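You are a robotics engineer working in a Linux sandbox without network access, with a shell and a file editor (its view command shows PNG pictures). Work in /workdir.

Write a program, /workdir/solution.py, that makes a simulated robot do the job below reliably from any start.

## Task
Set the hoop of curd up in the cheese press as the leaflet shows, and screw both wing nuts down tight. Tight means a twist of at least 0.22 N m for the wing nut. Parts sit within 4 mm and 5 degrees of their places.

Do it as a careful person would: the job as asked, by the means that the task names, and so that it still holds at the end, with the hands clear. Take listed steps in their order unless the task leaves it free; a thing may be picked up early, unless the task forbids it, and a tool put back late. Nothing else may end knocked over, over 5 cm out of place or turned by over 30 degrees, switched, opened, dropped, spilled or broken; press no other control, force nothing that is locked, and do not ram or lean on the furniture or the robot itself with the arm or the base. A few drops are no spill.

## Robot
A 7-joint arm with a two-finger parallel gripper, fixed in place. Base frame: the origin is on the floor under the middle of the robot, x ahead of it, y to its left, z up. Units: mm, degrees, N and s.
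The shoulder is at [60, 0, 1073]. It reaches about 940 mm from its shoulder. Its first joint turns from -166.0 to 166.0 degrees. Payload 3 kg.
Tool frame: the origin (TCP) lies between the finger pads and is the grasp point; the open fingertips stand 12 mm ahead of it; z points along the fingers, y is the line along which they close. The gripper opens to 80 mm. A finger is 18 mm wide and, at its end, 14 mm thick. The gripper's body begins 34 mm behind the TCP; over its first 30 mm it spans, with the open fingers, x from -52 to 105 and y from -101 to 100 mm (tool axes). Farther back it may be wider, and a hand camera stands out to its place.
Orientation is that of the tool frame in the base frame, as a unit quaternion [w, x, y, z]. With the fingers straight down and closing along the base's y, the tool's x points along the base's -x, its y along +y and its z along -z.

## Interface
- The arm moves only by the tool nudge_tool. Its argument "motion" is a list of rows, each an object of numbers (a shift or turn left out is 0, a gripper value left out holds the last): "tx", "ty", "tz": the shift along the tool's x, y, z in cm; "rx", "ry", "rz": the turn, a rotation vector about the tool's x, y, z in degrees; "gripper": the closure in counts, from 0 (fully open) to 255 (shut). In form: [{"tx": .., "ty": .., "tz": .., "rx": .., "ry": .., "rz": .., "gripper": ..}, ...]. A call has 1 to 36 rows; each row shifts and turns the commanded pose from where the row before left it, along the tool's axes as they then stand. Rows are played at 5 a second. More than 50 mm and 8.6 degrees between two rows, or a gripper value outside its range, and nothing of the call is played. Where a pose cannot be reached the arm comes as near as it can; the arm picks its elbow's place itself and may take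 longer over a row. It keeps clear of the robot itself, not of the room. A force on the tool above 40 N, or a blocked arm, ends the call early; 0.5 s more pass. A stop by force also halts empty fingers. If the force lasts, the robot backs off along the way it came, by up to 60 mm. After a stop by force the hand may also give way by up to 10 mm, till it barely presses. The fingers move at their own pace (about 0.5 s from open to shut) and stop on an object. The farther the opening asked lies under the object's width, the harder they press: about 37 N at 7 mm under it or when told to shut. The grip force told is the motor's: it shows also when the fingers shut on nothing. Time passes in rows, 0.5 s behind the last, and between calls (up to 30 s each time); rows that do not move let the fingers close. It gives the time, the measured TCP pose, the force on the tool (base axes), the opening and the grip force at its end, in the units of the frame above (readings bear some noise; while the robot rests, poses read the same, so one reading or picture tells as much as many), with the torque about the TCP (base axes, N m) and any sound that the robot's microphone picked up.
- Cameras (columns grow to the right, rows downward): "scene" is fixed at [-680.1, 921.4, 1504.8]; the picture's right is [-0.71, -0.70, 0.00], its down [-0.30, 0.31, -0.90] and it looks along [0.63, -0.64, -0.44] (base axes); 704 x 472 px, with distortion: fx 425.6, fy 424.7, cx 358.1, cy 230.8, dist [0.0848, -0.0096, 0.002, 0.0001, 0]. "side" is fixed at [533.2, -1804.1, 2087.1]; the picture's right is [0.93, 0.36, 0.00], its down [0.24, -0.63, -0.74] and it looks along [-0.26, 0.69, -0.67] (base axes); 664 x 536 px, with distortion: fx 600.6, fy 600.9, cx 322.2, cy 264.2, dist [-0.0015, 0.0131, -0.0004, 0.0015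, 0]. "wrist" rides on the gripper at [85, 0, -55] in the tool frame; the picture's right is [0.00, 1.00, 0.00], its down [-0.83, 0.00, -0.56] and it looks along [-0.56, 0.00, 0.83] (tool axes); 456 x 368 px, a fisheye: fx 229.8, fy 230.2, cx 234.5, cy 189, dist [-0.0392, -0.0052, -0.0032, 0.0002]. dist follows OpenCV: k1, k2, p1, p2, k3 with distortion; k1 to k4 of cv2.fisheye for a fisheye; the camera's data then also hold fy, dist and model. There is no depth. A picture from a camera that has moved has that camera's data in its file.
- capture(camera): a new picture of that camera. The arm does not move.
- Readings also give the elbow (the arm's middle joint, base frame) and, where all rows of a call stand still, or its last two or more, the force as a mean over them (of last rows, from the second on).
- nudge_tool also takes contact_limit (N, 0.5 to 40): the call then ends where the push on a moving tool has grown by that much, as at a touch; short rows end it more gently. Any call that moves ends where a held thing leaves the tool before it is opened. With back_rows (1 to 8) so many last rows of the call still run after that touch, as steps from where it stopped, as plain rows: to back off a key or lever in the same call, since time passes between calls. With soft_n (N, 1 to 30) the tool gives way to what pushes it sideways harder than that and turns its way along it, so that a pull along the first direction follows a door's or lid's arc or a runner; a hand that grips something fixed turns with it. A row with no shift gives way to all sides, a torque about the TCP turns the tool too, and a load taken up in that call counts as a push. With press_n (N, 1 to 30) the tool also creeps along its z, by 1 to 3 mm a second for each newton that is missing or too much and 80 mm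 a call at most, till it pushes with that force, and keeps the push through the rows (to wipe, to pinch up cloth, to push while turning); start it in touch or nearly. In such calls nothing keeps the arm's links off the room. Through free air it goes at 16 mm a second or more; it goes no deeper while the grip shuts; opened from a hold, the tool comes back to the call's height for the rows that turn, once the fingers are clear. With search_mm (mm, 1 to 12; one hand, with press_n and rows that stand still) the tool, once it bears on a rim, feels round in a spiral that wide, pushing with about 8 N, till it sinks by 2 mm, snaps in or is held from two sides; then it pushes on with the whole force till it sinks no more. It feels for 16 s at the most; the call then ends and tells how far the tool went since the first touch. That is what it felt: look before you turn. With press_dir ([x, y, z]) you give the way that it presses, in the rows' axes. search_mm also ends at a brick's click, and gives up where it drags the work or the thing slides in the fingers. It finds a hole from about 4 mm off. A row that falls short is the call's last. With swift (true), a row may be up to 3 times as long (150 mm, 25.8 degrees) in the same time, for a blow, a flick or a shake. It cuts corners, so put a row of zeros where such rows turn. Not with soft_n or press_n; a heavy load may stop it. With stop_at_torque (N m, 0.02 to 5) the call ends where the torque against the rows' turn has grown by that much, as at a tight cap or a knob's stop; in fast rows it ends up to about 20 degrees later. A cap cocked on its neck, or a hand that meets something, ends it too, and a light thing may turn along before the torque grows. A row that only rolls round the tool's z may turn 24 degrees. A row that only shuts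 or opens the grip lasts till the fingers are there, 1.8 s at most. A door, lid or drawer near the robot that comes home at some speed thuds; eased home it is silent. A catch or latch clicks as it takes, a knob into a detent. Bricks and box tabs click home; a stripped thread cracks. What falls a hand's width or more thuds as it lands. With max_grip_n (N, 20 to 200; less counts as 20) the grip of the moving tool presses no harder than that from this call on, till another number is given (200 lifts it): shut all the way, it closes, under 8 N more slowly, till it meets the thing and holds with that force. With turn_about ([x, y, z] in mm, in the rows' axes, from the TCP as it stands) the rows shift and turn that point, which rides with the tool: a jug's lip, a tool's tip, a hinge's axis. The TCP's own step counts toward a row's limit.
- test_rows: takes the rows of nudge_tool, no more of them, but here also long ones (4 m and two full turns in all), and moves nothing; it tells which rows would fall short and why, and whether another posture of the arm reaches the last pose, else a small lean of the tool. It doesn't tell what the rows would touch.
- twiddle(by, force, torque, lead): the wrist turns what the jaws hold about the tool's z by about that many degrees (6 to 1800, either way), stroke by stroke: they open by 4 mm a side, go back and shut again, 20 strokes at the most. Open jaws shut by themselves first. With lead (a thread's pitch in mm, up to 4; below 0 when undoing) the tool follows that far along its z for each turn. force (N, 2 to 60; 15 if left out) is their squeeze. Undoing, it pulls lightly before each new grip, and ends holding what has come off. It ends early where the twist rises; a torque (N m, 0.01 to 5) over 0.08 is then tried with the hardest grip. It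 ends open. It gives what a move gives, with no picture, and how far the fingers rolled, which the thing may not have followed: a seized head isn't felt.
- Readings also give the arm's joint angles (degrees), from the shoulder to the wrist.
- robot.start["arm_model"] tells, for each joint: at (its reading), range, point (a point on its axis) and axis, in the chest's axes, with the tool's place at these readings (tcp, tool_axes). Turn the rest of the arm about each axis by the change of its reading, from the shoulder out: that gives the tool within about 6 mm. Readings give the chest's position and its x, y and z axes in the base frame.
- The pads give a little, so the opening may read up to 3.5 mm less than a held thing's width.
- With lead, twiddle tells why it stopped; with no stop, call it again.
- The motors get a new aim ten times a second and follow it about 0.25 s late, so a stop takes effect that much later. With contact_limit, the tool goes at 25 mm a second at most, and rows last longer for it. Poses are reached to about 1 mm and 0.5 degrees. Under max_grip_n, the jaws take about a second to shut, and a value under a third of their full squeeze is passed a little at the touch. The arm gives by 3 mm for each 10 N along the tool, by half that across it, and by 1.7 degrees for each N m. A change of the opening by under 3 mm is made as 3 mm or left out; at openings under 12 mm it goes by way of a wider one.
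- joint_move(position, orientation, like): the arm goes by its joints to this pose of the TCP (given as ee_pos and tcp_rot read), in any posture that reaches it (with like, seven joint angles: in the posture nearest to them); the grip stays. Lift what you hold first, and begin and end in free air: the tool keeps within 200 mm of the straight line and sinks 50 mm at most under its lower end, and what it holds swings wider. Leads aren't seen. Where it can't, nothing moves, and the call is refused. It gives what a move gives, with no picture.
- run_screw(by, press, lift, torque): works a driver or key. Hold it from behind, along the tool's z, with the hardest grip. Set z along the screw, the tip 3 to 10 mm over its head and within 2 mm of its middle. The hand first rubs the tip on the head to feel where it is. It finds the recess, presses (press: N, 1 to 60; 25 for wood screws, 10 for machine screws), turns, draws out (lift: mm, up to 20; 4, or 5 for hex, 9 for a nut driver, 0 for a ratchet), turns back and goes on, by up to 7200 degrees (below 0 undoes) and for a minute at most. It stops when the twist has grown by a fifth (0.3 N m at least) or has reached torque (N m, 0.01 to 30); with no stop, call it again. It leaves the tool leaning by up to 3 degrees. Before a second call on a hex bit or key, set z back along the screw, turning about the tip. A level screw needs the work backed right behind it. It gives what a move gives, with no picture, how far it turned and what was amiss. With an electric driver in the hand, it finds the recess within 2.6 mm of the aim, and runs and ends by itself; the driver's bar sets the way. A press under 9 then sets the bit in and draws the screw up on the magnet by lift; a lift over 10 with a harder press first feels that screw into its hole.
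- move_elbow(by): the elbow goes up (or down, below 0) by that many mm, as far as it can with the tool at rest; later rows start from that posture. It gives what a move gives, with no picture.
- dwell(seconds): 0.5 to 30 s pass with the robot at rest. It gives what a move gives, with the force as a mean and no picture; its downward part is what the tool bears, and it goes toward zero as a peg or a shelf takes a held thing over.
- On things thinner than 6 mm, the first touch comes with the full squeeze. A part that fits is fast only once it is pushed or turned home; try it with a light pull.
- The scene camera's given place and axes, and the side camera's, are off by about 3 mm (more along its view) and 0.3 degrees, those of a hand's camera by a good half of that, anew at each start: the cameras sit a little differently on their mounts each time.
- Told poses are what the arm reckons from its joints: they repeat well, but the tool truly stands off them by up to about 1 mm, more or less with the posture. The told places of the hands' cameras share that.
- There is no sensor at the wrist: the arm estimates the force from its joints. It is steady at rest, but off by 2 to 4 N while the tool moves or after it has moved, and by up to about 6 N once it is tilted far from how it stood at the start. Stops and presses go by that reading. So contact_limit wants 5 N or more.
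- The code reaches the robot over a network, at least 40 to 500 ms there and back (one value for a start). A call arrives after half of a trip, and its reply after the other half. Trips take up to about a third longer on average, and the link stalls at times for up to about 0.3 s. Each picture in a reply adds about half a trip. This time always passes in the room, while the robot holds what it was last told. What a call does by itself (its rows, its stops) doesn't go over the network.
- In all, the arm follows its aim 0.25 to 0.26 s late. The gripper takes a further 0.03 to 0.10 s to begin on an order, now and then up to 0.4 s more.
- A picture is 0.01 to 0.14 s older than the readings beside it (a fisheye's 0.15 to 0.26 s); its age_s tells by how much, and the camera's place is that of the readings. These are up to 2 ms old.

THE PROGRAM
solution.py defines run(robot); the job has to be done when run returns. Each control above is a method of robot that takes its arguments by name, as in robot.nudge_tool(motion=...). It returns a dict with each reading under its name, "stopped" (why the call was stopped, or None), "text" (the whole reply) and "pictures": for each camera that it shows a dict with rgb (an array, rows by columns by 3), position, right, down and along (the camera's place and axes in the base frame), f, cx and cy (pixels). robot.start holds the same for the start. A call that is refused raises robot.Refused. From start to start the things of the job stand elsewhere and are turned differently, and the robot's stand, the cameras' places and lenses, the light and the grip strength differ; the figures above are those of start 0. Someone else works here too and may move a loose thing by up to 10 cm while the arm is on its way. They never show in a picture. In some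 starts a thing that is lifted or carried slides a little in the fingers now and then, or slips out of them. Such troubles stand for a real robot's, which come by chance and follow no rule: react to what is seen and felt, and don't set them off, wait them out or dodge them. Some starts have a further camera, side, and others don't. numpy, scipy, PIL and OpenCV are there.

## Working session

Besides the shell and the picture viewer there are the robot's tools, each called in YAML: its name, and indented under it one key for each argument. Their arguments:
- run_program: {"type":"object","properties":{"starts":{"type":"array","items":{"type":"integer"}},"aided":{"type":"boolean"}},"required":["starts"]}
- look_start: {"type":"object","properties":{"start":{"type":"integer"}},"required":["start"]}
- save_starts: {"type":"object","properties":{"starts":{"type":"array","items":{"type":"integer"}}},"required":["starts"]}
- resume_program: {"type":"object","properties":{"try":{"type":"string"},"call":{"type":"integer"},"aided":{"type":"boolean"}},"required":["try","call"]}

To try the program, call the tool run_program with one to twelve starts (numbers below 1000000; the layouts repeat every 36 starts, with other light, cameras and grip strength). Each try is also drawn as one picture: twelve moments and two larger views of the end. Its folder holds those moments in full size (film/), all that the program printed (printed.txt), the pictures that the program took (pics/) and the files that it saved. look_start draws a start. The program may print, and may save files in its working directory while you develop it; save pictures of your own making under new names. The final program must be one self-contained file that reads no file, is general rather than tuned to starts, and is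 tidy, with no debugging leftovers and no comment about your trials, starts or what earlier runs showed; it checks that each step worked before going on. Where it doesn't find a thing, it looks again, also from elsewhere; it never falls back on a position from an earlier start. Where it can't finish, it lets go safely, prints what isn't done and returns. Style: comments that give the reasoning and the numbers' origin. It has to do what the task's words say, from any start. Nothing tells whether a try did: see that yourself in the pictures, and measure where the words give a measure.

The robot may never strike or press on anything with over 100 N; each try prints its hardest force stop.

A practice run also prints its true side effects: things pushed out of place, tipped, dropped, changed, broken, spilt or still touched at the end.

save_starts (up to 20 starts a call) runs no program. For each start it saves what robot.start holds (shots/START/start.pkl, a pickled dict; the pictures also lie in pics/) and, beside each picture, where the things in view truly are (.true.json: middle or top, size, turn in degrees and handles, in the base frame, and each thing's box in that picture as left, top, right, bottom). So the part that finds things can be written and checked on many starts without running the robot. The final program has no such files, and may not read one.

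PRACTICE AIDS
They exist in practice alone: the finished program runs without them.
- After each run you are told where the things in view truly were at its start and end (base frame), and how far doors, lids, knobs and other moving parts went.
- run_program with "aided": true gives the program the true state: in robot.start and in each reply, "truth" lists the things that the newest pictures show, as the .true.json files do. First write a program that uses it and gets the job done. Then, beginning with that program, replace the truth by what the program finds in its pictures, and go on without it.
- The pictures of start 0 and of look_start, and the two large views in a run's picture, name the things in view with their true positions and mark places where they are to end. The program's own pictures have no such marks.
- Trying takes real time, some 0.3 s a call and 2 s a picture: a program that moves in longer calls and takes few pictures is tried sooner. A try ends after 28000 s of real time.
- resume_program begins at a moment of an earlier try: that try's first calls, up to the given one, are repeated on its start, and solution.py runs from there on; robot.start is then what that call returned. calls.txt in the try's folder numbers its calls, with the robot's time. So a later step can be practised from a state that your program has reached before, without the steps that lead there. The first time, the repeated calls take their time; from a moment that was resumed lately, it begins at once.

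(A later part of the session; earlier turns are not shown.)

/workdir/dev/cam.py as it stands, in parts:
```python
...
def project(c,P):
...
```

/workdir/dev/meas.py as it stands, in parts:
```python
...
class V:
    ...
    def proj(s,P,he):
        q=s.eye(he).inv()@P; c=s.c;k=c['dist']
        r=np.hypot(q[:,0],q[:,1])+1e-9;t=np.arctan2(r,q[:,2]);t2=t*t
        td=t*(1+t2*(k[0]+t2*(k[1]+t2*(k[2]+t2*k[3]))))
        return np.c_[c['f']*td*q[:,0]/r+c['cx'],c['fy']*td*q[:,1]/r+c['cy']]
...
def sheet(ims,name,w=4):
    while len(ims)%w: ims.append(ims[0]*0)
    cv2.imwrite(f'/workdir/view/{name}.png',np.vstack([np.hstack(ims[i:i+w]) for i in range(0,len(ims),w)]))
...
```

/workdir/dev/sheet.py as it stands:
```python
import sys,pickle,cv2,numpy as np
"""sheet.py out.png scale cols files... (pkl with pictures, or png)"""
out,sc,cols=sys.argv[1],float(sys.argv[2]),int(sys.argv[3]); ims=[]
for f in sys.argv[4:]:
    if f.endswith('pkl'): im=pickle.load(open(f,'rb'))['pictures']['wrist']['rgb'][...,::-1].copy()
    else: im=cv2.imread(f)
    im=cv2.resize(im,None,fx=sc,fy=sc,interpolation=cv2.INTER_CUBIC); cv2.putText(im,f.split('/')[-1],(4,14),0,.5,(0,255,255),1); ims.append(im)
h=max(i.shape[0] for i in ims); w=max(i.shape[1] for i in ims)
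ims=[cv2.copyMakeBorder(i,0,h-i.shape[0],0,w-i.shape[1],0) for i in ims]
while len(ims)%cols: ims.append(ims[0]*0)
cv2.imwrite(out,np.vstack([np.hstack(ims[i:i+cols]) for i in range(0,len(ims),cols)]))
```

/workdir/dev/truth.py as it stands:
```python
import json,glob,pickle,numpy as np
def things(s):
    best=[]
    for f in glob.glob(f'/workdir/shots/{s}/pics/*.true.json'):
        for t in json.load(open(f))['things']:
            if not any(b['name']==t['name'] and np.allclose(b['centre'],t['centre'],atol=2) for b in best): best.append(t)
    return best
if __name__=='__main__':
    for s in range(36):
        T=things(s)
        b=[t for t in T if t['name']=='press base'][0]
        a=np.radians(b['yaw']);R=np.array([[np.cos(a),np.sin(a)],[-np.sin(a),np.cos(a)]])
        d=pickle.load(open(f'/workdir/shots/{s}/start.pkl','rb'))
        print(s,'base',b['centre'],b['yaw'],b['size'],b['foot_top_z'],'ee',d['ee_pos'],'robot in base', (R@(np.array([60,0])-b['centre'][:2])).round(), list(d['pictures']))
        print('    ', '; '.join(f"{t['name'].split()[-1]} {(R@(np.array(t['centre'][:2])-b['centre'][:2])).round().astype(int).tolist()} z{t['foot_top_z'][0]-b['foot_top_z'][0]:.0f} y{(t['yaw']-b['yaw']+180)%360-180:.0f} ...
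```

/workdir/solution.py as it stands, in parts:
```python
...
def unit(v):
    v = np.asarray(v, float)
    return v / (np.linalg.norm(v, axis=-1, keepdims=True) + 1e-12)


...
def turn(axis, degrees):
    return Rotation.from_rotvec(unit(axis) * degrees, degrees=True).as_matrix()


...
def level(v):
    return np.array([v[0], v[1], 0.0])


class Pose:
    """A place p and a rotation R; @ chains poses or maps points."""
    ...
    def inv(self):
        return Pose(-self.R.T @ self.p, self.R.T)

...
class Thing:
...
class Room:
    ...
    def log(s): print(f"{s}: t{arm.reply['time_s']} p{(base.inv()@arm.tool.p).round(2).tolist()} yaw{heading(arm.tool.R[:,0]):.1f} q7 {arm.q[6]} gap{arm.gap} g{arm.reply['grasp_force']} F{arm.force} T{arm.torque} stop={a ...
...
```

resume_program:
  try: "011_start0"
  call: 755
  aided: true

```text
start 0: the program ran to its end; ended at 1198 s after 168 calls; force stops 0; side effects: none; picture: runs/012_start0/film.png
truly, at the start (base frame, mm): press base middle [449.0, 485.0, 862.0], turned -45.0 degrees; drip pan middle [346.0, 637.0, 760.0], turned -45.0 degrees; drain cup middle [227.0, 504.0, 766.0], turned -26.0 degrees; cheese hoop middle [186.0, 651.0, 797.0], turned 125.0 degrees; follower disc middle [675.0, 322.0, 772.0], turned -45.0 degrees; pusher block middle [647.0, 226.0, 770.0], turned 116.0 degrees; cross bar middle [378.0, 357.0, 761.0], turned -45.0 degrees; press spring middle [593.0, 468.0, 767.0], turned 100.0 degrees; brass collar middle [502.0, 325.0, 768.0], turned -45.0 degrees; press spring middle [565.0, 251.0, 767.0], turned -48.0 degrees; brass collar middle [541.0, 287.0, 768.0], turned -45.0 degrees; wing nut middle [767.0, 290.0, 752.0], turned 159.0 degrees; wing nut middle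 [624.0, 147.0, 752.0], turned 88.0 degrees
truly, at the end (base frame, mm): press base middle [307.0, 535.0, 862.0], turned -176.0 degrees; drip pan middle [306.0, 536.0, 785.0], turned -176.0 degrees; drain cup middle [307.0, 534.0, 794.0], turned -162.0 degrees; cheese hoop middle [306.0, 534.0, 830.0], turned -4.0 degrees; follower disc middle [305.0, 535.0, 865.0], turned 154.0 degrees; pusher block middle [306.0, 536.0, 887.0], turned -15.0 degrees; cross bar middle [307.0, 535.0, 914.0], turned -176.0 degrees; press spring middle [388.0, 541.0, 937.0], turned -27.0 degrees; brass collar middle [389.0, 541.0, 956.0], turned 178.0 degrees; press spring middle [225.0, 529.0, 940.0], turned -178.0 degrees; brass collar middle [225.0, 529.0, 959.0], turned -177.0 degrees; wing nut middle [389.0, 540.0, 972.0], turned -48.0 degrees; wing nut middle [225.0, 529.0, 974.0], turned -40.0 degrees; parts board middle [421.0, 456.0, 755.0], turned -45.0 degrees; leaflet middle [630.0, 708.0, 873.0], turned -50.0 degrees
0 [-0.07, -0.02, -0.09, -0.09, 0.04, 0.0, -0.03, 0.01, 0.16, -0.06, 0.07, 0.09, -0.02, 0.04, 0.08, 0.02, 0.01, 0.17] [19.2, 19.2, 19.2, 19.2, 19.2, 19.2, 19.2, 19.2, 19.2, 19.2, 19.2, 19.2, 19.2, 19.2, 19.2, 19.2, 19.2, 19.2]
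end: t1021.0 p[-82.05, -0.3, 222.4] yaw90.4 q7 112.5 gap19.2 g37.1 F[-1.6  1.  -0.1] T[-0.3  -0.15  0.09] stop=None []
1 [0.01, -0.02, 0.05, 0.12, 1.29, 0.55, 0.56, 0.83, 0.54, 0.4, 0.41, 0.54, 0.84, 0.65, 0.38, 0.39, 0.69, 0.68] [18.9, 18.6, 18.9, 18.9, 19.2, 19.2, 19.2, 19.2, 19.2, 19.2, 19.2, 19.2, 19.2, 19.2, 19.2, 19.2, 19.2, 19.2]
end: t1054.7 p[-83.53, -2.07, 222.8] yaw91.6 q7 111.4 gap19.2 g36.8 F[-7.9 -1.2 -0.8] T[ 0.   -0.17  0.68] stop=None []
2 [0.45, 0.47, 0.59, 0.49, 0.98, 0.48, 0.72, 0.4, 0.69, 0.36, 0.37, 0.58, 0.56, 0.47, 0.3, 0.25, 0.37, 2.24] [19.2, 19.2, 19.2, 19.2, 19.2, 19.2, 19.2, 19.2, 19.2, 19.2, 19.2, 19.2, 19.2, 19.2, 19.2, 19.2, 19.2, 22.4]
end: t1088.7 p[-81.2, 1.11, 222.5] yaw94.1 q7 108.8 gap22.4 g37.0 F[ 5.5  5.7 -1.7] T[-0.15 -0.02  2.23] stop=None []
3 [0.27, 0.28, 0.77, 0.56, 0.63, 0.49, 0.54, 0.55, 0.62, 0.4, 0.52, 0.82, 0.83, 0.53, 0.33, 0.65, 0.65, 0.6] [19.2, 19.2, 19.4, 19.4, 19.4, 19.2, 19.4, 19.2, 19.2, 19.4, 19.4, 19.4, 19.2, 19.4, 19.4, 19.4, 19.2, 19.2]
end: t1122.8 p[-82.19, -1.01, 222.8] yaw91.1 q7 111.7 gap19.2 g31.6 F[-3.2  2.7 -1.1] T[ 0.04 -0.05  0.58] stop=None []
4 [0.67, 0.53, 0.25, 0.58, 0.84, 0.47, 0.85, 0.67, 0.46, 0.43, 0.07, 0.37, 0.22, 0.57, 0.18, 0.43, 0.36, 0.1] [19.2, 19.2, 19.2, 19.2, 19.2, 19.2, 19.2, 19.2, 19.2, 19.2, 19.2, 18.9, 18.9, 18.9, 19.2, 19.2, 19.2, 19.2]
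end: t1156.3 p[-78.16, 1.18, 223.0] yaw90.2 q7 112.4 gap18.9 g37.2 F[ 7.5  1.9 -0.2] T[-0.45 -0.29  0.11] stop=None []
5 [0.91, 0.21, 0.76, 0.57, 0.73, 0.49, 0.66, 0.32, 0.43, 0.67, 0.65, 0.71, 0.81, 0.86, 0.58, 0.28, 0.36, 0.72] [19.2, 19.2, 19.2, 19.2, 19.2, 19.2, 19.2, 19.2, 19.2, 19.2, 19.2, 19.2, 19.2, 19.2, 19.2, 19.2, 19.2, 19.2]
end: t1191.0 p[-83.53, -2.64, 223.0] yaw91.6 q7 111.2 gap19.2 g36.5 F[-8.1 -2.4  0.8] T[0.   0.11 0.78] stop=None []
time_s: 1191.0
ee_pos: [388.1, 541.2, 975.0]
tcp_rot: [-0.001, 0.697, 0.717, -0.001]
wrist_force: [-8.1, -2.4, 0.8]
mean force: [-8.24, -2.45, 0.8]
ft_torque: [0.0, 0.11, 0.78]
finger_gap: 19.2
grasp_force: 36.5
joint angles: [121.0, 64.2, -85.8, 101.0, 65.3, 81.7, 111.2]
elbow: [-16.9, 288.9, 1205.1]
chest position: [-0.2, -0.1, 1072.9]
chest axes: [[1.0, 0.0, 0.0002], [0.0, 1.0, 0.0001], [-0.0002, -0.0001, 1.0]]
open Tz -0.135 sd 0.005
```

```bash
cd /workdir && R=runs/012_start0; python3 dev/sheet.py view/a.png 0.9 4 $R/{s0_17,s1_05,s1_11,s1_17,s2_05,s2_17,s4_17,end}.pkl; head -40 $R/calls.txt | tail -1; grep -n "102[0-9]\.[0-9] s" $R/calls.txt
```

```text
40 53.1 s nudge_tool
781:781 1021.0 s dwell
782:782 1021.1 s capture
783:783 1022.1 s nudge_tool
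784:784 1024.3 s nudge_tool
785:785 1025.3 s nudge_tool
786:786 1026.8 s nudge_tool
787:787 1028.2 s nudge_tool
788:788 1029.6 s nudge_tool
```

View /workdir/view/a.png

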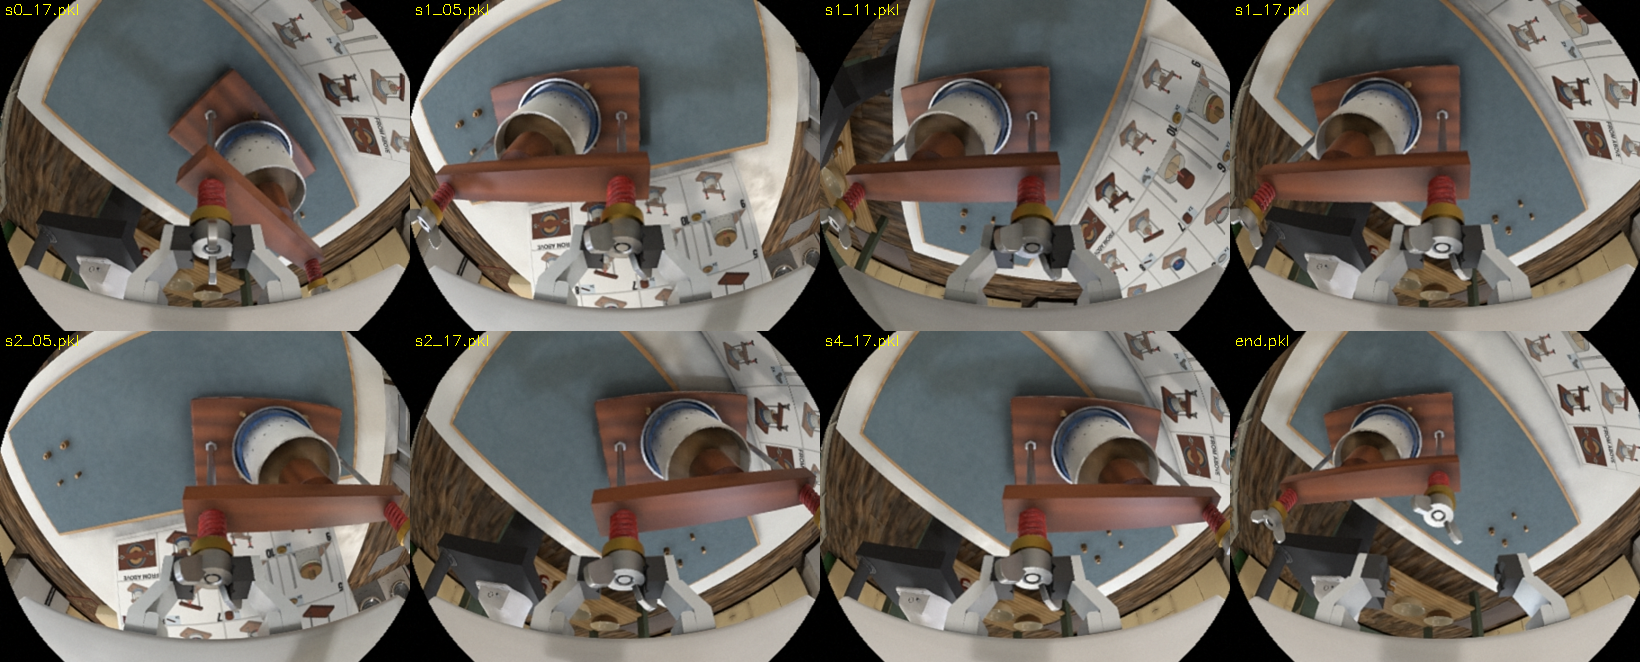

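```bash
cd /workdir
cat dev/feas.py; python3 - <<'EOF'
import sys; sys.path.insert(0,'dev')
from truth import *
for s in (2,6,11,21,24,33,28):
    for t in things(s):
        if t['tilt']>2 or s==28: print(s,{k:v for k,v in t.items() if k!='box'})
import collections
print(collections.Counter(t['name'] for s in range(36) for t in things(s)))
for s in range(36):
    d=pickle.load(open(f'shots/{s}/start.pkl','rb')); print(s,d['ee_pos'],d['tcp_rot'],list(d['pictures']),end=' | ' if s%2==0 else '\n')
EOF
```

```text
import sys; sys.path.insert(0,'/workdir'); sys.path.insert(0,'/workdir/dev')
from solution import *
from truth import things
DOWN=np.diag([-1.,1,-1])
for s in [0,20,11,5,8,29,33,3,7,14]:
  st=pickle.load(open(f'/workdir/shots/{s}/start.pkl','rb')); ch=Chain(st); T=things(s)
  b=[t for t in T if t['name']=='press base'][0]
  base=Thing(BASE,Pose(b['centre'][:2]+[752],turn(Z,b['yaw']))); board=Thing(BOARD,base.pose@Pose((0,-40,0)))
  sp=min([t for t in T if t['name']=='press spring'],key=lambda t:norm(np.array(t['centre'])-base.pose@(82,50,0)))
  sp=Thing(SPRING,Pose(sp['centre'][:2]+[752]))
  stack=[Thing(k,base.pose+Z*(DECK+z)) for k,z in((PAN,0),(CUP,2),(HOOP,5),(FOLLOWER,58),(BLOCK,98),(BAR,134))]
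  for nm,extra in (('early',[]),('late',stack)):
    room=Room(ch,board,[base,sp]+extra); o=[];nh=0
    for a in range(0,360,15):
      for p in (0,10,-10,20,-20,30,40,50):
       for r in (0,15,-15):
        g=sp.pose@Pose((0,0,24),turn(Z,a-45)@DOWN@turn(Y,p)@turn(X,r))
        if not ch.reaches(g): continue
        rh=min(room.hand_room(g+d,Body(32)) for d in (0*Z,Z*15,-g.axis*30,-g.axis*60))
        if rh<0: continue
        nh+=1; best=-99
        for q3 in (0,40,-40):
          az=heading(g.p-ch.shoulder); q=np.array([az-q3*.7,40,q3,90,0,50,0.]); q[6]=(az-heading(-g.R[:,0])+225)%360-225
          a0=ch.forward(q)[0]
          for w in between(a0,g,mm=100,degrees=20):
            if q is not None: q=ch.follow(q,w)
          if q is not None: best=max(best,room.arm_room(q))
        if best>0: o.append((abs(p)+abs(r),a,p,r,round(rh),round(best)))
    print(s,(base.pose.inv()@sp.pose.p).round(),nm,nh,len(o),[x[1:] for x in sorted(o)[:5]],'| r=0:',[x[1:] for x in sorted(o) if x[3]==0][:2])
2 {'name': 'follower disc', 'centre': [935.0, 166.0, 766.0], 'size': [81.0, 81.0, 40.0], 'yaw': -21.0, 'tilt': 9, 'foot_top_z': [738.0, 794.0], 'handles': [[936.0, 165.0, 774.0]]}
2 {'name': 'press spring', 'centre': [434.0, 259.0, 749.0], 'size': [18.0, 18.0, 30.0], 'yaw': -49.0, 'tilt': 90, 'foot_top_z': [738.0, 760.0]}
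6 {'name': 'follower disc', 'centre': [871.0, 196.0, 768.0], 'size': [81.0, 81.0, 40.0], 'yaw': -102.0, 'tilt': 12, 'foot_top_z': [736.0, 799.0], 'handles': [[872.0, 195.0, 775.0]]}
6 {'name': 'press spring', 'centre': [463.0, 177.0, 749.0], 'size': [18.0, 18.0, 30.0], 'yaw': 139.0, 'tilt': 90, 'foot_top_z': [738.0, 760.0]}
11 {'name': 'wing nut', 'centre': [755.0, 76.0, 750.0], 'size': [47.0, 20.0, 23.0], 'yaw': 51.0, 'tilt': 90, 'foot_top_z': [734.0, 765.0]}
21 {'name': 'follower disc', 'centre': [725.0, 104.0, 766.0], 'size': [81.0, 81.0, 40.0], 'yaw': -126.0, 'tilt': 10, 'foot_top_z': [739.0, 794.0], 'handles': [[726.0, 103.0, 774.0]]}
21 {'name': 'press spring', 'centre': [523.0, 31.0, 749.0], 'size': [18.0, 18.0, 30.0], 'yaw': 133.0, 'tilt': 90, 'foot_top_z': [740.0, 759.0]}
21 {'name': 'wing nut', 'centre': [652.0, 42.0, 750.0], 'size': [47.0, 20.0, 23.0], 'yaw': 77.0, 'tilt': 90, 'foot_top_z': [734.0, 765.0]}
24 {'name': 'wing nut', 'centre': [555.0, -475.0, 750.0], 'size': [47.0, 20.0, 23.0], 'yaw': 7.0, 'tilt': 90, 'foot_top_z': [734.0, 765.0]}
33 {'name': 'pusher block', 'centre': [808.0, 37.0, 762.0], 'size': [44.0, 44.0, 36.0], 'yaw': -144.0, 'tilt': 90, 'foot_top_z': [736.0, 787.0]}
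28 {'name': 'press base', 'centre': [530.0, 442.0, 862.0], 'size': [210.0, 124.0, 220.0], 'yaw': 127.0, 'tilt': 0, 'foot_top_z': [752.0, 972.0]}
28 {'name': 'drip pan', 'centre': [382.0, 601.0, 760.0], 'size': [114.0, 114.0, 17.0], 'yaw': -45.0, 'tilt': 0, 'foot_top_z': [752.0, 769.0], 'handles': [[421.0, 562.0, 765.0]]}
28 {'name': 'drain cup', 'centre': [297.0, 488.0, 766.0], 'size': [98.0, 98.0, 28.0], 'yaw': -45.0, 'tilt': 0, 'foot_top_z': [752.0, 780.0], 'handles': [[330.0, 455.0, 774.0]]}
28 {'name': 'cheese hoop', 'centre': [223.0, 623.0, 797.0], 'size': [89.0, 89.0, 90.0], 'yaw': 28.0, 'tilt': 0, 'foot_top_z': [752.0, 842.0], 'handles': [[261.0, 643.0, 832.0]]}
28 {'name': 'follower disc', 'centre': [670.0, 295.0, 772.0], 'size': [81.0, 81.0, 40.0], 'yaw': -176.0, 'tilt': 0, 'foot_top_z': [752.0, 792.0], 'handles': [[670.0, 295.0, 780.0]]}
28 {'name': 'pusher block', 'centre': [755.0, 191.0, 758.0], 'size': [44.0, 44.0, 36.0], 'yaw': -9.0, 'tilt': 0, 'foot_top_z': [740.0, 776.0]}
28 {'name': 'cross bar', 'centre': [414.0, 322.0, 761.0], 'size': [200.0, 30.0, 18.0], 'yaw': -45.0, 'tilt': 0, 'foot_top_z': [752.0, 770.0]}
28 {'name': 'press spring', 'centre': [477.0, 146.0, 749.0], 'size': [18.0, 18.0, 30.0], 'yaw': 133.0, 'tilt': 90, 'foot_top_z': [736.0, 762.0]}
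28 {'name': 'brass collar', 'centre': [537.0, 290.0, 768.0], 'size': [24.0, 24.0, 8.0], 'yaw': -45.0, 'tilt': 0, 'foot_top_z': [764.0, 772.0]}
28 {'name': 'press spring', 'centre': [696.0, 167.0, 755.0], 'size': [18.0, 18.0, 30.0], 'yaw': 31.0, 'tilt': 0, 'foot_top_z': [740.0, 770.0]}
28 {'name': 'brass collar', 'centre': [576.0, 251.0, 768.0], 'size': [24.0, 24.0, 8.0], 'yaw': -45.0, 'tilt': 0, 'foot_top_z': [764.0, 772.0]}
28 {'name': 'wing nut', 'centre': [595.0, 170.0, 764.0], 'size': [47.0, 20.0, 23.0], 'yaw': 73.0, 'tilt': 0, 'foot_top_z': [752.0, 775.0]}
28 {'name': 'wing nut', 'centre': [634.0, 93.0, 752.0], 'size': [47.0, 20.0, 23.0], 'yaw': -25.0, 'tilt': 0, 'foot_top_z': [740.0, 763.0]}
Counter({'press spring': 72, 'brass collar': 72, 'wing nut': 72, 'press base': 36, 'drip pan': 36, 'drain cup': 36, 'cheese hoop': 36, 'follower disc': 36, 'pusher block': 36, 'cross bar': 36, 'parts board': 24, 'leaflet': 4})
0 [375.8, 124.5, 1095.0] [0.001, 0.0, 1.0, 0.001] ['scene', 'wrist', 'side'] | 1 [339.4, 347.5, 1082.8] [0.0, 0.0, 1.0, 0.0] ['scene', 'wrist', 'side']
2 [490.5, -4.1, 1080.5] [0.0, -0.002, 1.0, -0.001] ['scene', 'wrist', 'side'] | 3 [396.6, 279.4, 1009.0] [0.0, 0.0, 1.0, 0.0] ['scene', 'wrist', 'side']
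4 [-9.3, 446.3, 1039.0] [0.0, 0.0, 1.0, 0.0] ['scene', 'wrist', 'side'] | 5 [409.0, 38.1, 1075.2] [-0.001, -0.001, 1.0, -0.001] ['scene', 'wrist', 'side']
6 [415.8, 249.9, 1092.3] [0.0, 0.0, 1.0, 0.0] ['scene', 'wrist', 'side'] | 7 [379.7, -113.2, 1088.2] [0.0, 0.0, 1.0, 0.0] ['scene', 'wrist', 'side']
8 [399.2, 369.5, 1103.4] [0.002, -0.003, 1.0, -0.003] ['scene', 'wrist', 'side'] | 9 [317.4, 399.2, 1006.1] [0.0, 0.0, 1.0, 0.0] ['scene', 'wrist', 'side']
10 [342.6, 442.7, 1066.7] [0.0, 0.0, 1.0, 0.0] ['scene', 'wrist', 'side'] | 11 [153.5, 513.2, 1079.9] [0.0, 0.0, 1.0, 0.0] ['scene', 'wrist', 'side']
12 [438.8, 64.2, 1051.0] [0.0, 0.0, 1.0, 0.0] ['scene', 'wrist', 'side'] | 13 [402.1, -111.0, 1038.8] [0.001, 0.0, 1.0, 0.0] ['scene', 'wrist', 'side']
14 [172.1, 503.6, 1025.5] [0.0, 0.001, 1.0, 0.0] ['scene', 'wrist', 'side'] | 15 [471.3, 119.2, 1053.8] [0.001, -0.001, 1.0, 0.0] ['scene', 'wrist', 'side']
16 [480.9, 66.4, 1073.6] [0.0, 0.0, 1.0, 0.0] ['scene', 'wrist', 'side'] | 17 [234.2, 392.1, 1104.0] [0.0, 0.0, 1.0, 0.0] ['scene', 'wrist', 'side']
18 [342.9, 343.2, 1077.7] [0.0, 0.0, 1.0, 0.0] ['scene', 'wrist', 'side'] | 19 [423.3, 47.8, 1057.5] [0.0, 0.0, 1.0, 0.0] ['scene', 'wrist', 'side']
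20 [396.6, 106.2, 1078.7] [0.0, 0.0, 1.0, 0.002] ['scene', 'wrist', 'side'] | 21 [553.7, 72.3, 1069.9] [0.002, 0.001, 1.0, 0.0] ['scene', 'wrist', 'side']
22 [399.5, 234.1, 1054.9] [0.0, 0.0, 1.0, 0.0] ['scene', 'wrist', 'side'] | 23 [419.5, 233.1, 1083.9] [0.0, 0.0, 1.0, 0.0] ['scene', 'wrist', 'side']
24 [383.2, -297.4, 1033.5] [0.0, 0.0, 1.0, 0.0] ['scene', 'wrist', 'side'] | 25 [384.2, 155.7, 1030.3] [0.0, 0.0, 1.0, 0.001] ['scene', 'wrist', 'side']
26 [474.6, 99.6, 1021.0] [0.0, 0.0, 1.0, 0.0] ['scene', 'wrist', 'side'] | 27 [413.7, 308.2, 1109.6] [0.003, -0.003, 1.0, 0.0] ['scene', 'wrist', 'side']
28 [394.6, 113.9, 1080.3] [0.0, -0.001, 1.0, 0.0] ['scene', 'wrist', 'side'] | 29 [400.4, 275.0, 1100.9] [0.0, -0.003, 1.0, 0.0] ['scene', 'wrist', 'side']
30 [449.9, 209.0, 1086.3] [0.001, 0.001, 1.0, 0.0] ['scene', 'wrist', 'side'] | 31 [509.0, 41.7, 1054.0] [0.0, -0.001, 1.0, 0.0] ['scene', 'wrist', 'side']
32 [419.0, 312.2, 1020.3] [0.0, 0.0, 1.0, 0.0] ['scene', 'wrist', 'side'] | 33 [400.1, 226.8, 1012.5] [0.0, -0.001, 1.0, 0.0] ['scene', 'wrist', 'side']
34 [472.6, -8.1, 1069.9] [0.0, -0.001, 1.0, 0.0] ['scene', 'wrist', 'side'] | 35 [353.5, 345.4, 1043.7] [-0.001, 0.0, 1.0, -0.001] ['scene', 'wrist', 'side']
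```

```bash
cd /workdir && python3 dev/sheet.py view/a.png 0.7 6 $(for s in 1 2 3 5 7 9 11 13 15 17 19 21 22 24 26 28 29 30 31 32 33 34 35 12; do echo shots/$s/pics/000_wrist.png; done)
```

```text
(no output)
```

View /workdir/view/a.png

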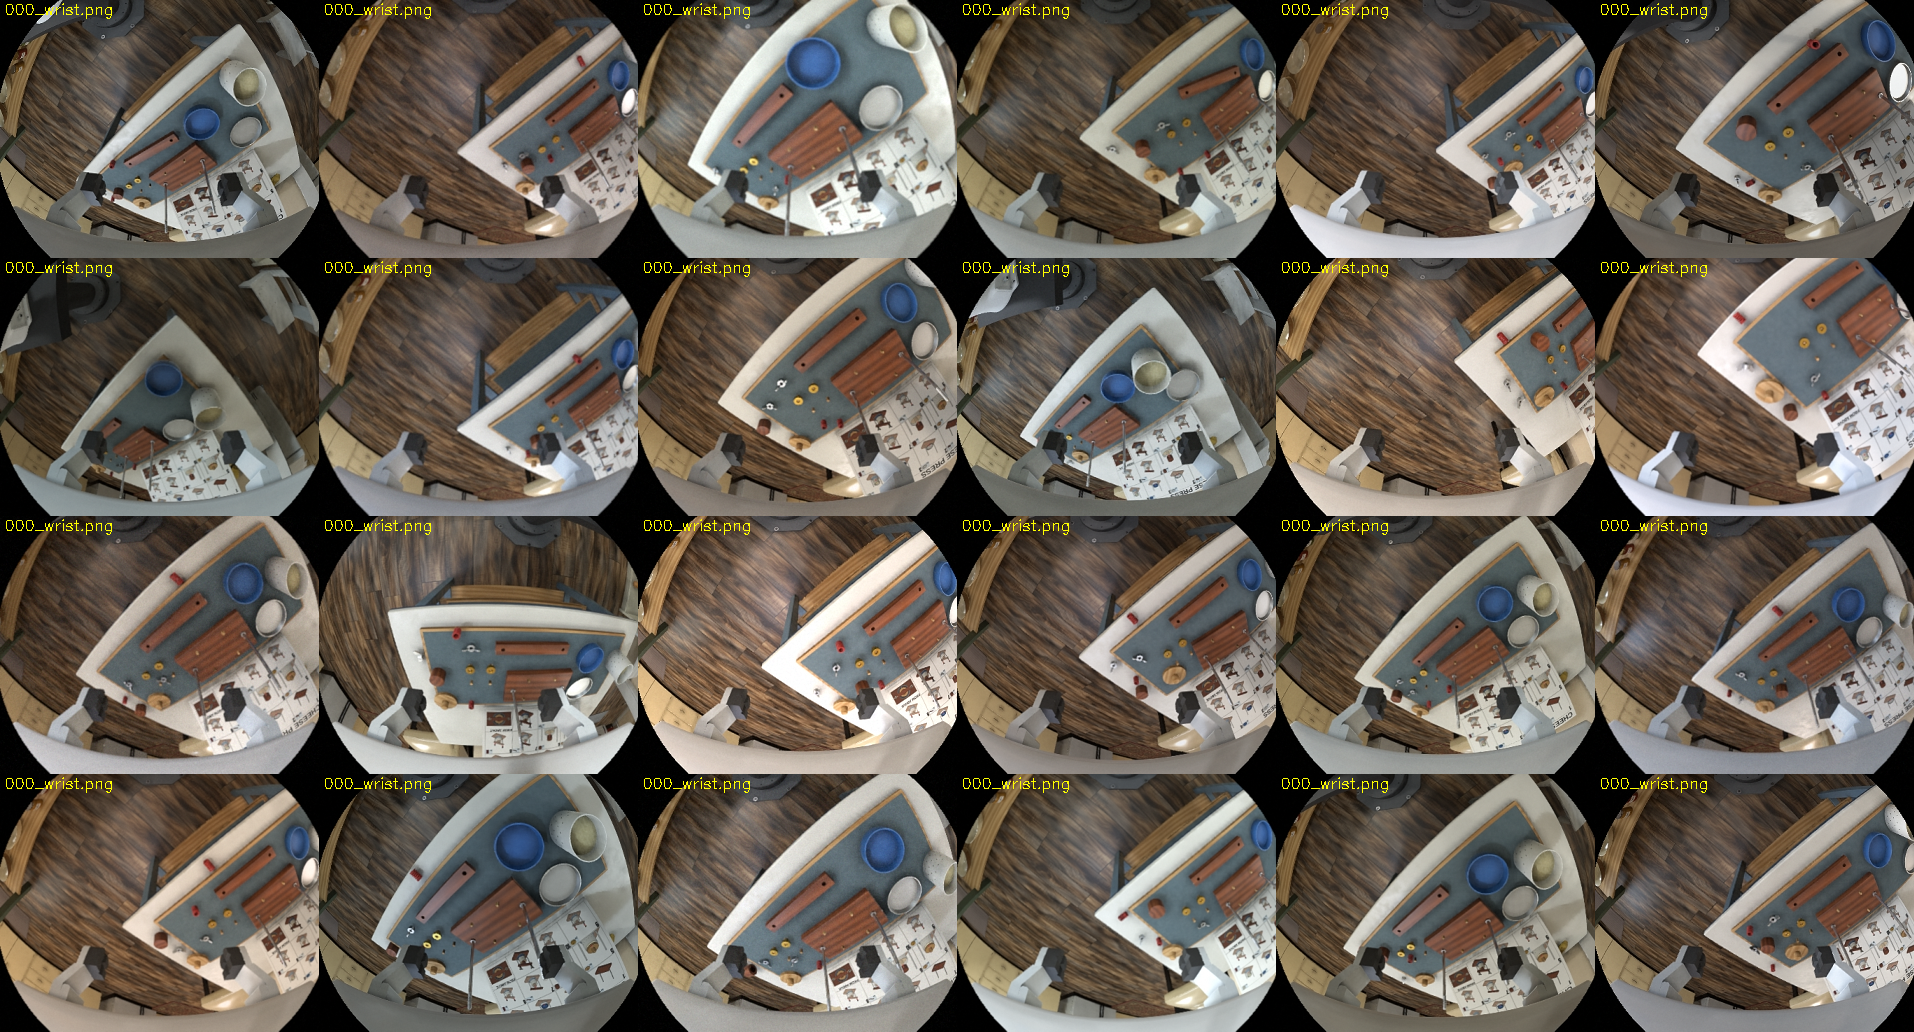

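```bash
cd /workdir && cat > dev/world.py <<'EOF'
"""True layouts as Things (needs the solution's namespace as S)."""
import json,glob,pickle,numpy as np
from truth import things
NAMES={'press base':'BASE','drip pan':'PAN','drain cup':'CUP','cheese hoop':'HOOP','follower disc':'FOLLOWER','pusher block':'BLOCK','cross bar':'BAR','press spring':'SPRING','brass collar':'COLLAR','wing nut':'NUT'}
def convert(S,t):
    k=getattr(S,NAMES[t['name']]); c=np.array(t['centre'],float); R=S.turn(S.Z,t['yaw'])
    if t['tilt']>60:
        R=R@(S.turn(S.X,90))
    elif t['tilt']>2 and 'handles' in t:
        R=S.turn(np.cross(S.Z,S.level(np.array(t['handles'][0])-c)+1e-3),t['tilt'])@R
    elif t['tilt']<=2: c[2]=t['foot_top_z'][0]+k.height/2
    return S.Thing(k,S.Pose(c-R@k.middle,R))
def layout(S,s):
    T=things(s%36); parts=[convert(S,t) for t in T if t['name'] in NAMES]
    c=sorted([t.pose.p for t in parts if t.kind is S.COLLAR],key=lambda p:p[0]*.0-p[1]); yaw=-90 if s%36==24 else -45
    board=S.Pose([*((c[0]+c[1])/2)[:2],752],S.turn(S.Z,yaw))@S.Pose((-177.5,35,0))
    for t in parts:     # a follower on the board's edge leans away from the board
        if t.kind is S.FOLLOWER and t.tilt>2:
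            q=board.inv()@t.middle; out=np.array([np.sign(q[0])*(abs(q[0])>300),np.sign(q[1])*(abs(q[1])>120),0.])
            m=t.middle; R=S.turn(np.cross(S.Z,board.R@out),t.tilt); t.pose=S.Pose(m-R@t.kind.middle,R)
    return S.Thing(S.BOARD,board),parts
def start(s): return pickle.load(open(f'/workdir/shots/{s}/start.pkl','rb'))
EOF
cat > /tmp/col.py <<'EOF'
import sys; sys.path[:0]=['/workdir','/workdir/dev']
import solution as S, numpy as np, cam, world, collections
D=collections.defaultdict(list)
for s in range(36):
    c=world.start(s)['pictures']['wrist']; board,parts=world.layout(S,s); im=c['rgb'].astype(float)+4
    def col(P):
        uv=cam.project(c,P); ok=(np.hypot(*(uv-[234,189]).T)<215)&(uv[:,1]>2)&(uv[:,1]<235)&(uv[:,0]<452)&(uv[:,0]>2)
        if ok.mean()<.3: return None
        u=np.round(uv[ok]).astype(int); v=np.log(im[u[:,1],u[:,0]]); return np.median(np.c_[v[:,0]-v[:,1],v[:,2]-v[:,1],v[:,1]],0)
    g=np.mgrid[-300:300:20,-130:130:20].reshape(2,-1).T; mat=col(board.pose@np.c_[g,0*g[:,0]])
    if mat is None: continue
    D['mat'].append(mat)
    def add(n,P):
        v=col(P)
        if v is not None: D[n].append(v-mat)
    add('table',board.pose@np.array([(x,-175,-12) for x in range(-300,300,20)]+[(355,y,-12) for y in range(-150,150,10)]))
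    add('rim',board.pose@np.array([(x,-147,0) for x in range(-300,300,20)]))
    add('floor',board.pose@np.array([(x,-400,-12) for x in range(100,600,20)]))
    for t in parts:
        P=t.pose@t.kind.skin; n=t.kind.normals@t.pose.R.T; add(t.kind.name,P[(S.unit(c['position']-P)*n).sum(1)>.5])
np.set_printoptions(precision=2,suppress=True)
for k,v in D.items(): v=np.array(v); print(f'{k:13}',len(v),'mean',v.mean(0),'min',v.min(0),'max',v.max(0))
EOF
python3 /tmp/col.py
```

```text
mat           36 mean [-0.1   0.02  4.49] min [-0.18 -0.03  4.32] max [0.03 0.09 4.73]
table         36 mean [ 0.11 -0.06  0.81] min [-0.02 -0.09  0.56] max [0.15 0.02 0.92]
rim           36 mean [ 0.3  -0.31  0.43] min [ 0.15 -0.4   0.16] max [ 0.35 -0.16  0.54]
floor         35 mean [ 0.25 -0.18 -0.15] min [ 0.12 -0.32 -0.51] max [ 0.37 -0.04  0.33]
press base    31 mean [ 0.51 -0.27 -0.14] min [ 0.37 -0.34 -0.27] max [ 0.56 -0.11 -0.03]
drip pan      26 mean [ 0.12 -0.06  0.59] min [-0.   -0.1   0.34] max [0.15 0.01 1.14]
follower      6 mean [ 0.33 -0.39  0.37] min [ 0.3  -0.41  0.3 ] max [ 0.34 -0.37  0.47]
pusher block  12 mean [ 0.51 -0.25 -0.2 ] min [ 0.41 -0.37 -0.89] max [ 0.59 -0.11  0.18]
cross bar     34 mean [ 0.48 -0.22 -0.05] min [ 0.31 -0.33 -0.22] max [ 0.58 -0.04  0.19]
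spring        37 mean [ 0.82 -0.06 -0.46] min [ 0.43 -0.13 -0.88] max [0.99 0.02 0.02]
collar        52 mean [ 0.29 -0.63  0.37] min [ 0.15 -0.76 -0.05] max [ 0.37 -0.31  0.86]
wing nut      37 mean [ 0.08 -0.02  0.38] min [-0.02 -0.07  0.09] max [0.14 0.03 0.71]
drain cup     28 mean [-0.26  0.38 -0.13] min [-0.39  0.31 -0.29] max [-0.16  0.45 -0.03]
hoop          19 mean [ 0.13 -0.11  0.52] min [ 0.07 -0.28  0.34] max [ 0.17 -0.02  0.78]
```

```bash
cd /workdir/dev && cat > m4.py <<'EOF'
from meas import *
par=pickle.load(open('par0.pkl','rb')); he=np.array([par[f'h{i}'] for i in range(6)]); ims=[]
def rect(f,O,U,Vv,n=600,s=10):
    v=V(f); a,b=np.meshgrid(np.arange(n)/s,np.arange(n)/s)
    P=np.array(O)+a.reshape(-1,1)*np.array(U)+b.reshape(-1,1)*np.array(Vv)
    m=v.proj(v.tool@P,he).reshape(n,n,2).astype(np.float32)
    im=cv2.remap(np.ascontiguousarray(v.c['rgb'][...,::-1]),m[...,0],m[...,1],cv2.INTER_CUBIC); im=(255*(im/255.)**.7).astype(np.uint8)
    for a in range(0,n,5*s):
        for b in range(0,n,5*s): cv2.circle(im,(a,b),1+(a%(10*s)==0 and b%(10*s)==0),(0,255,0),-1)
    return im
for f in ['008_start0/n1_pre','008_start0/block_after','008_start0/hoop_pre']:
    g=pickle.load(open(f'../runs/{f}.pkl','rb'))['gap']; ims.append(rect(f'../runs/{f}.pkl',(8.75,g/2-10,-40),(0,1,0),(0,0,1)))
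# nut seen from the side, in the plane of its wings
for f,ang in (('012_start0/s1_11',-48),('012_start0/s2_05',-48)):
    d=turn(Z,ang)@X; ims.append(rect(f'../runs/{f}.pkl',-30*d+[0,0,-30],d,(0,0,1)))
ims.append(rect('../runs/009_start0/o4.pkl',(-30,-30,3),(0,1,0),(1,0,0)))
sheet(ims,'a',3)
EOF
python3 m4.py
```

```text
(no output)
```

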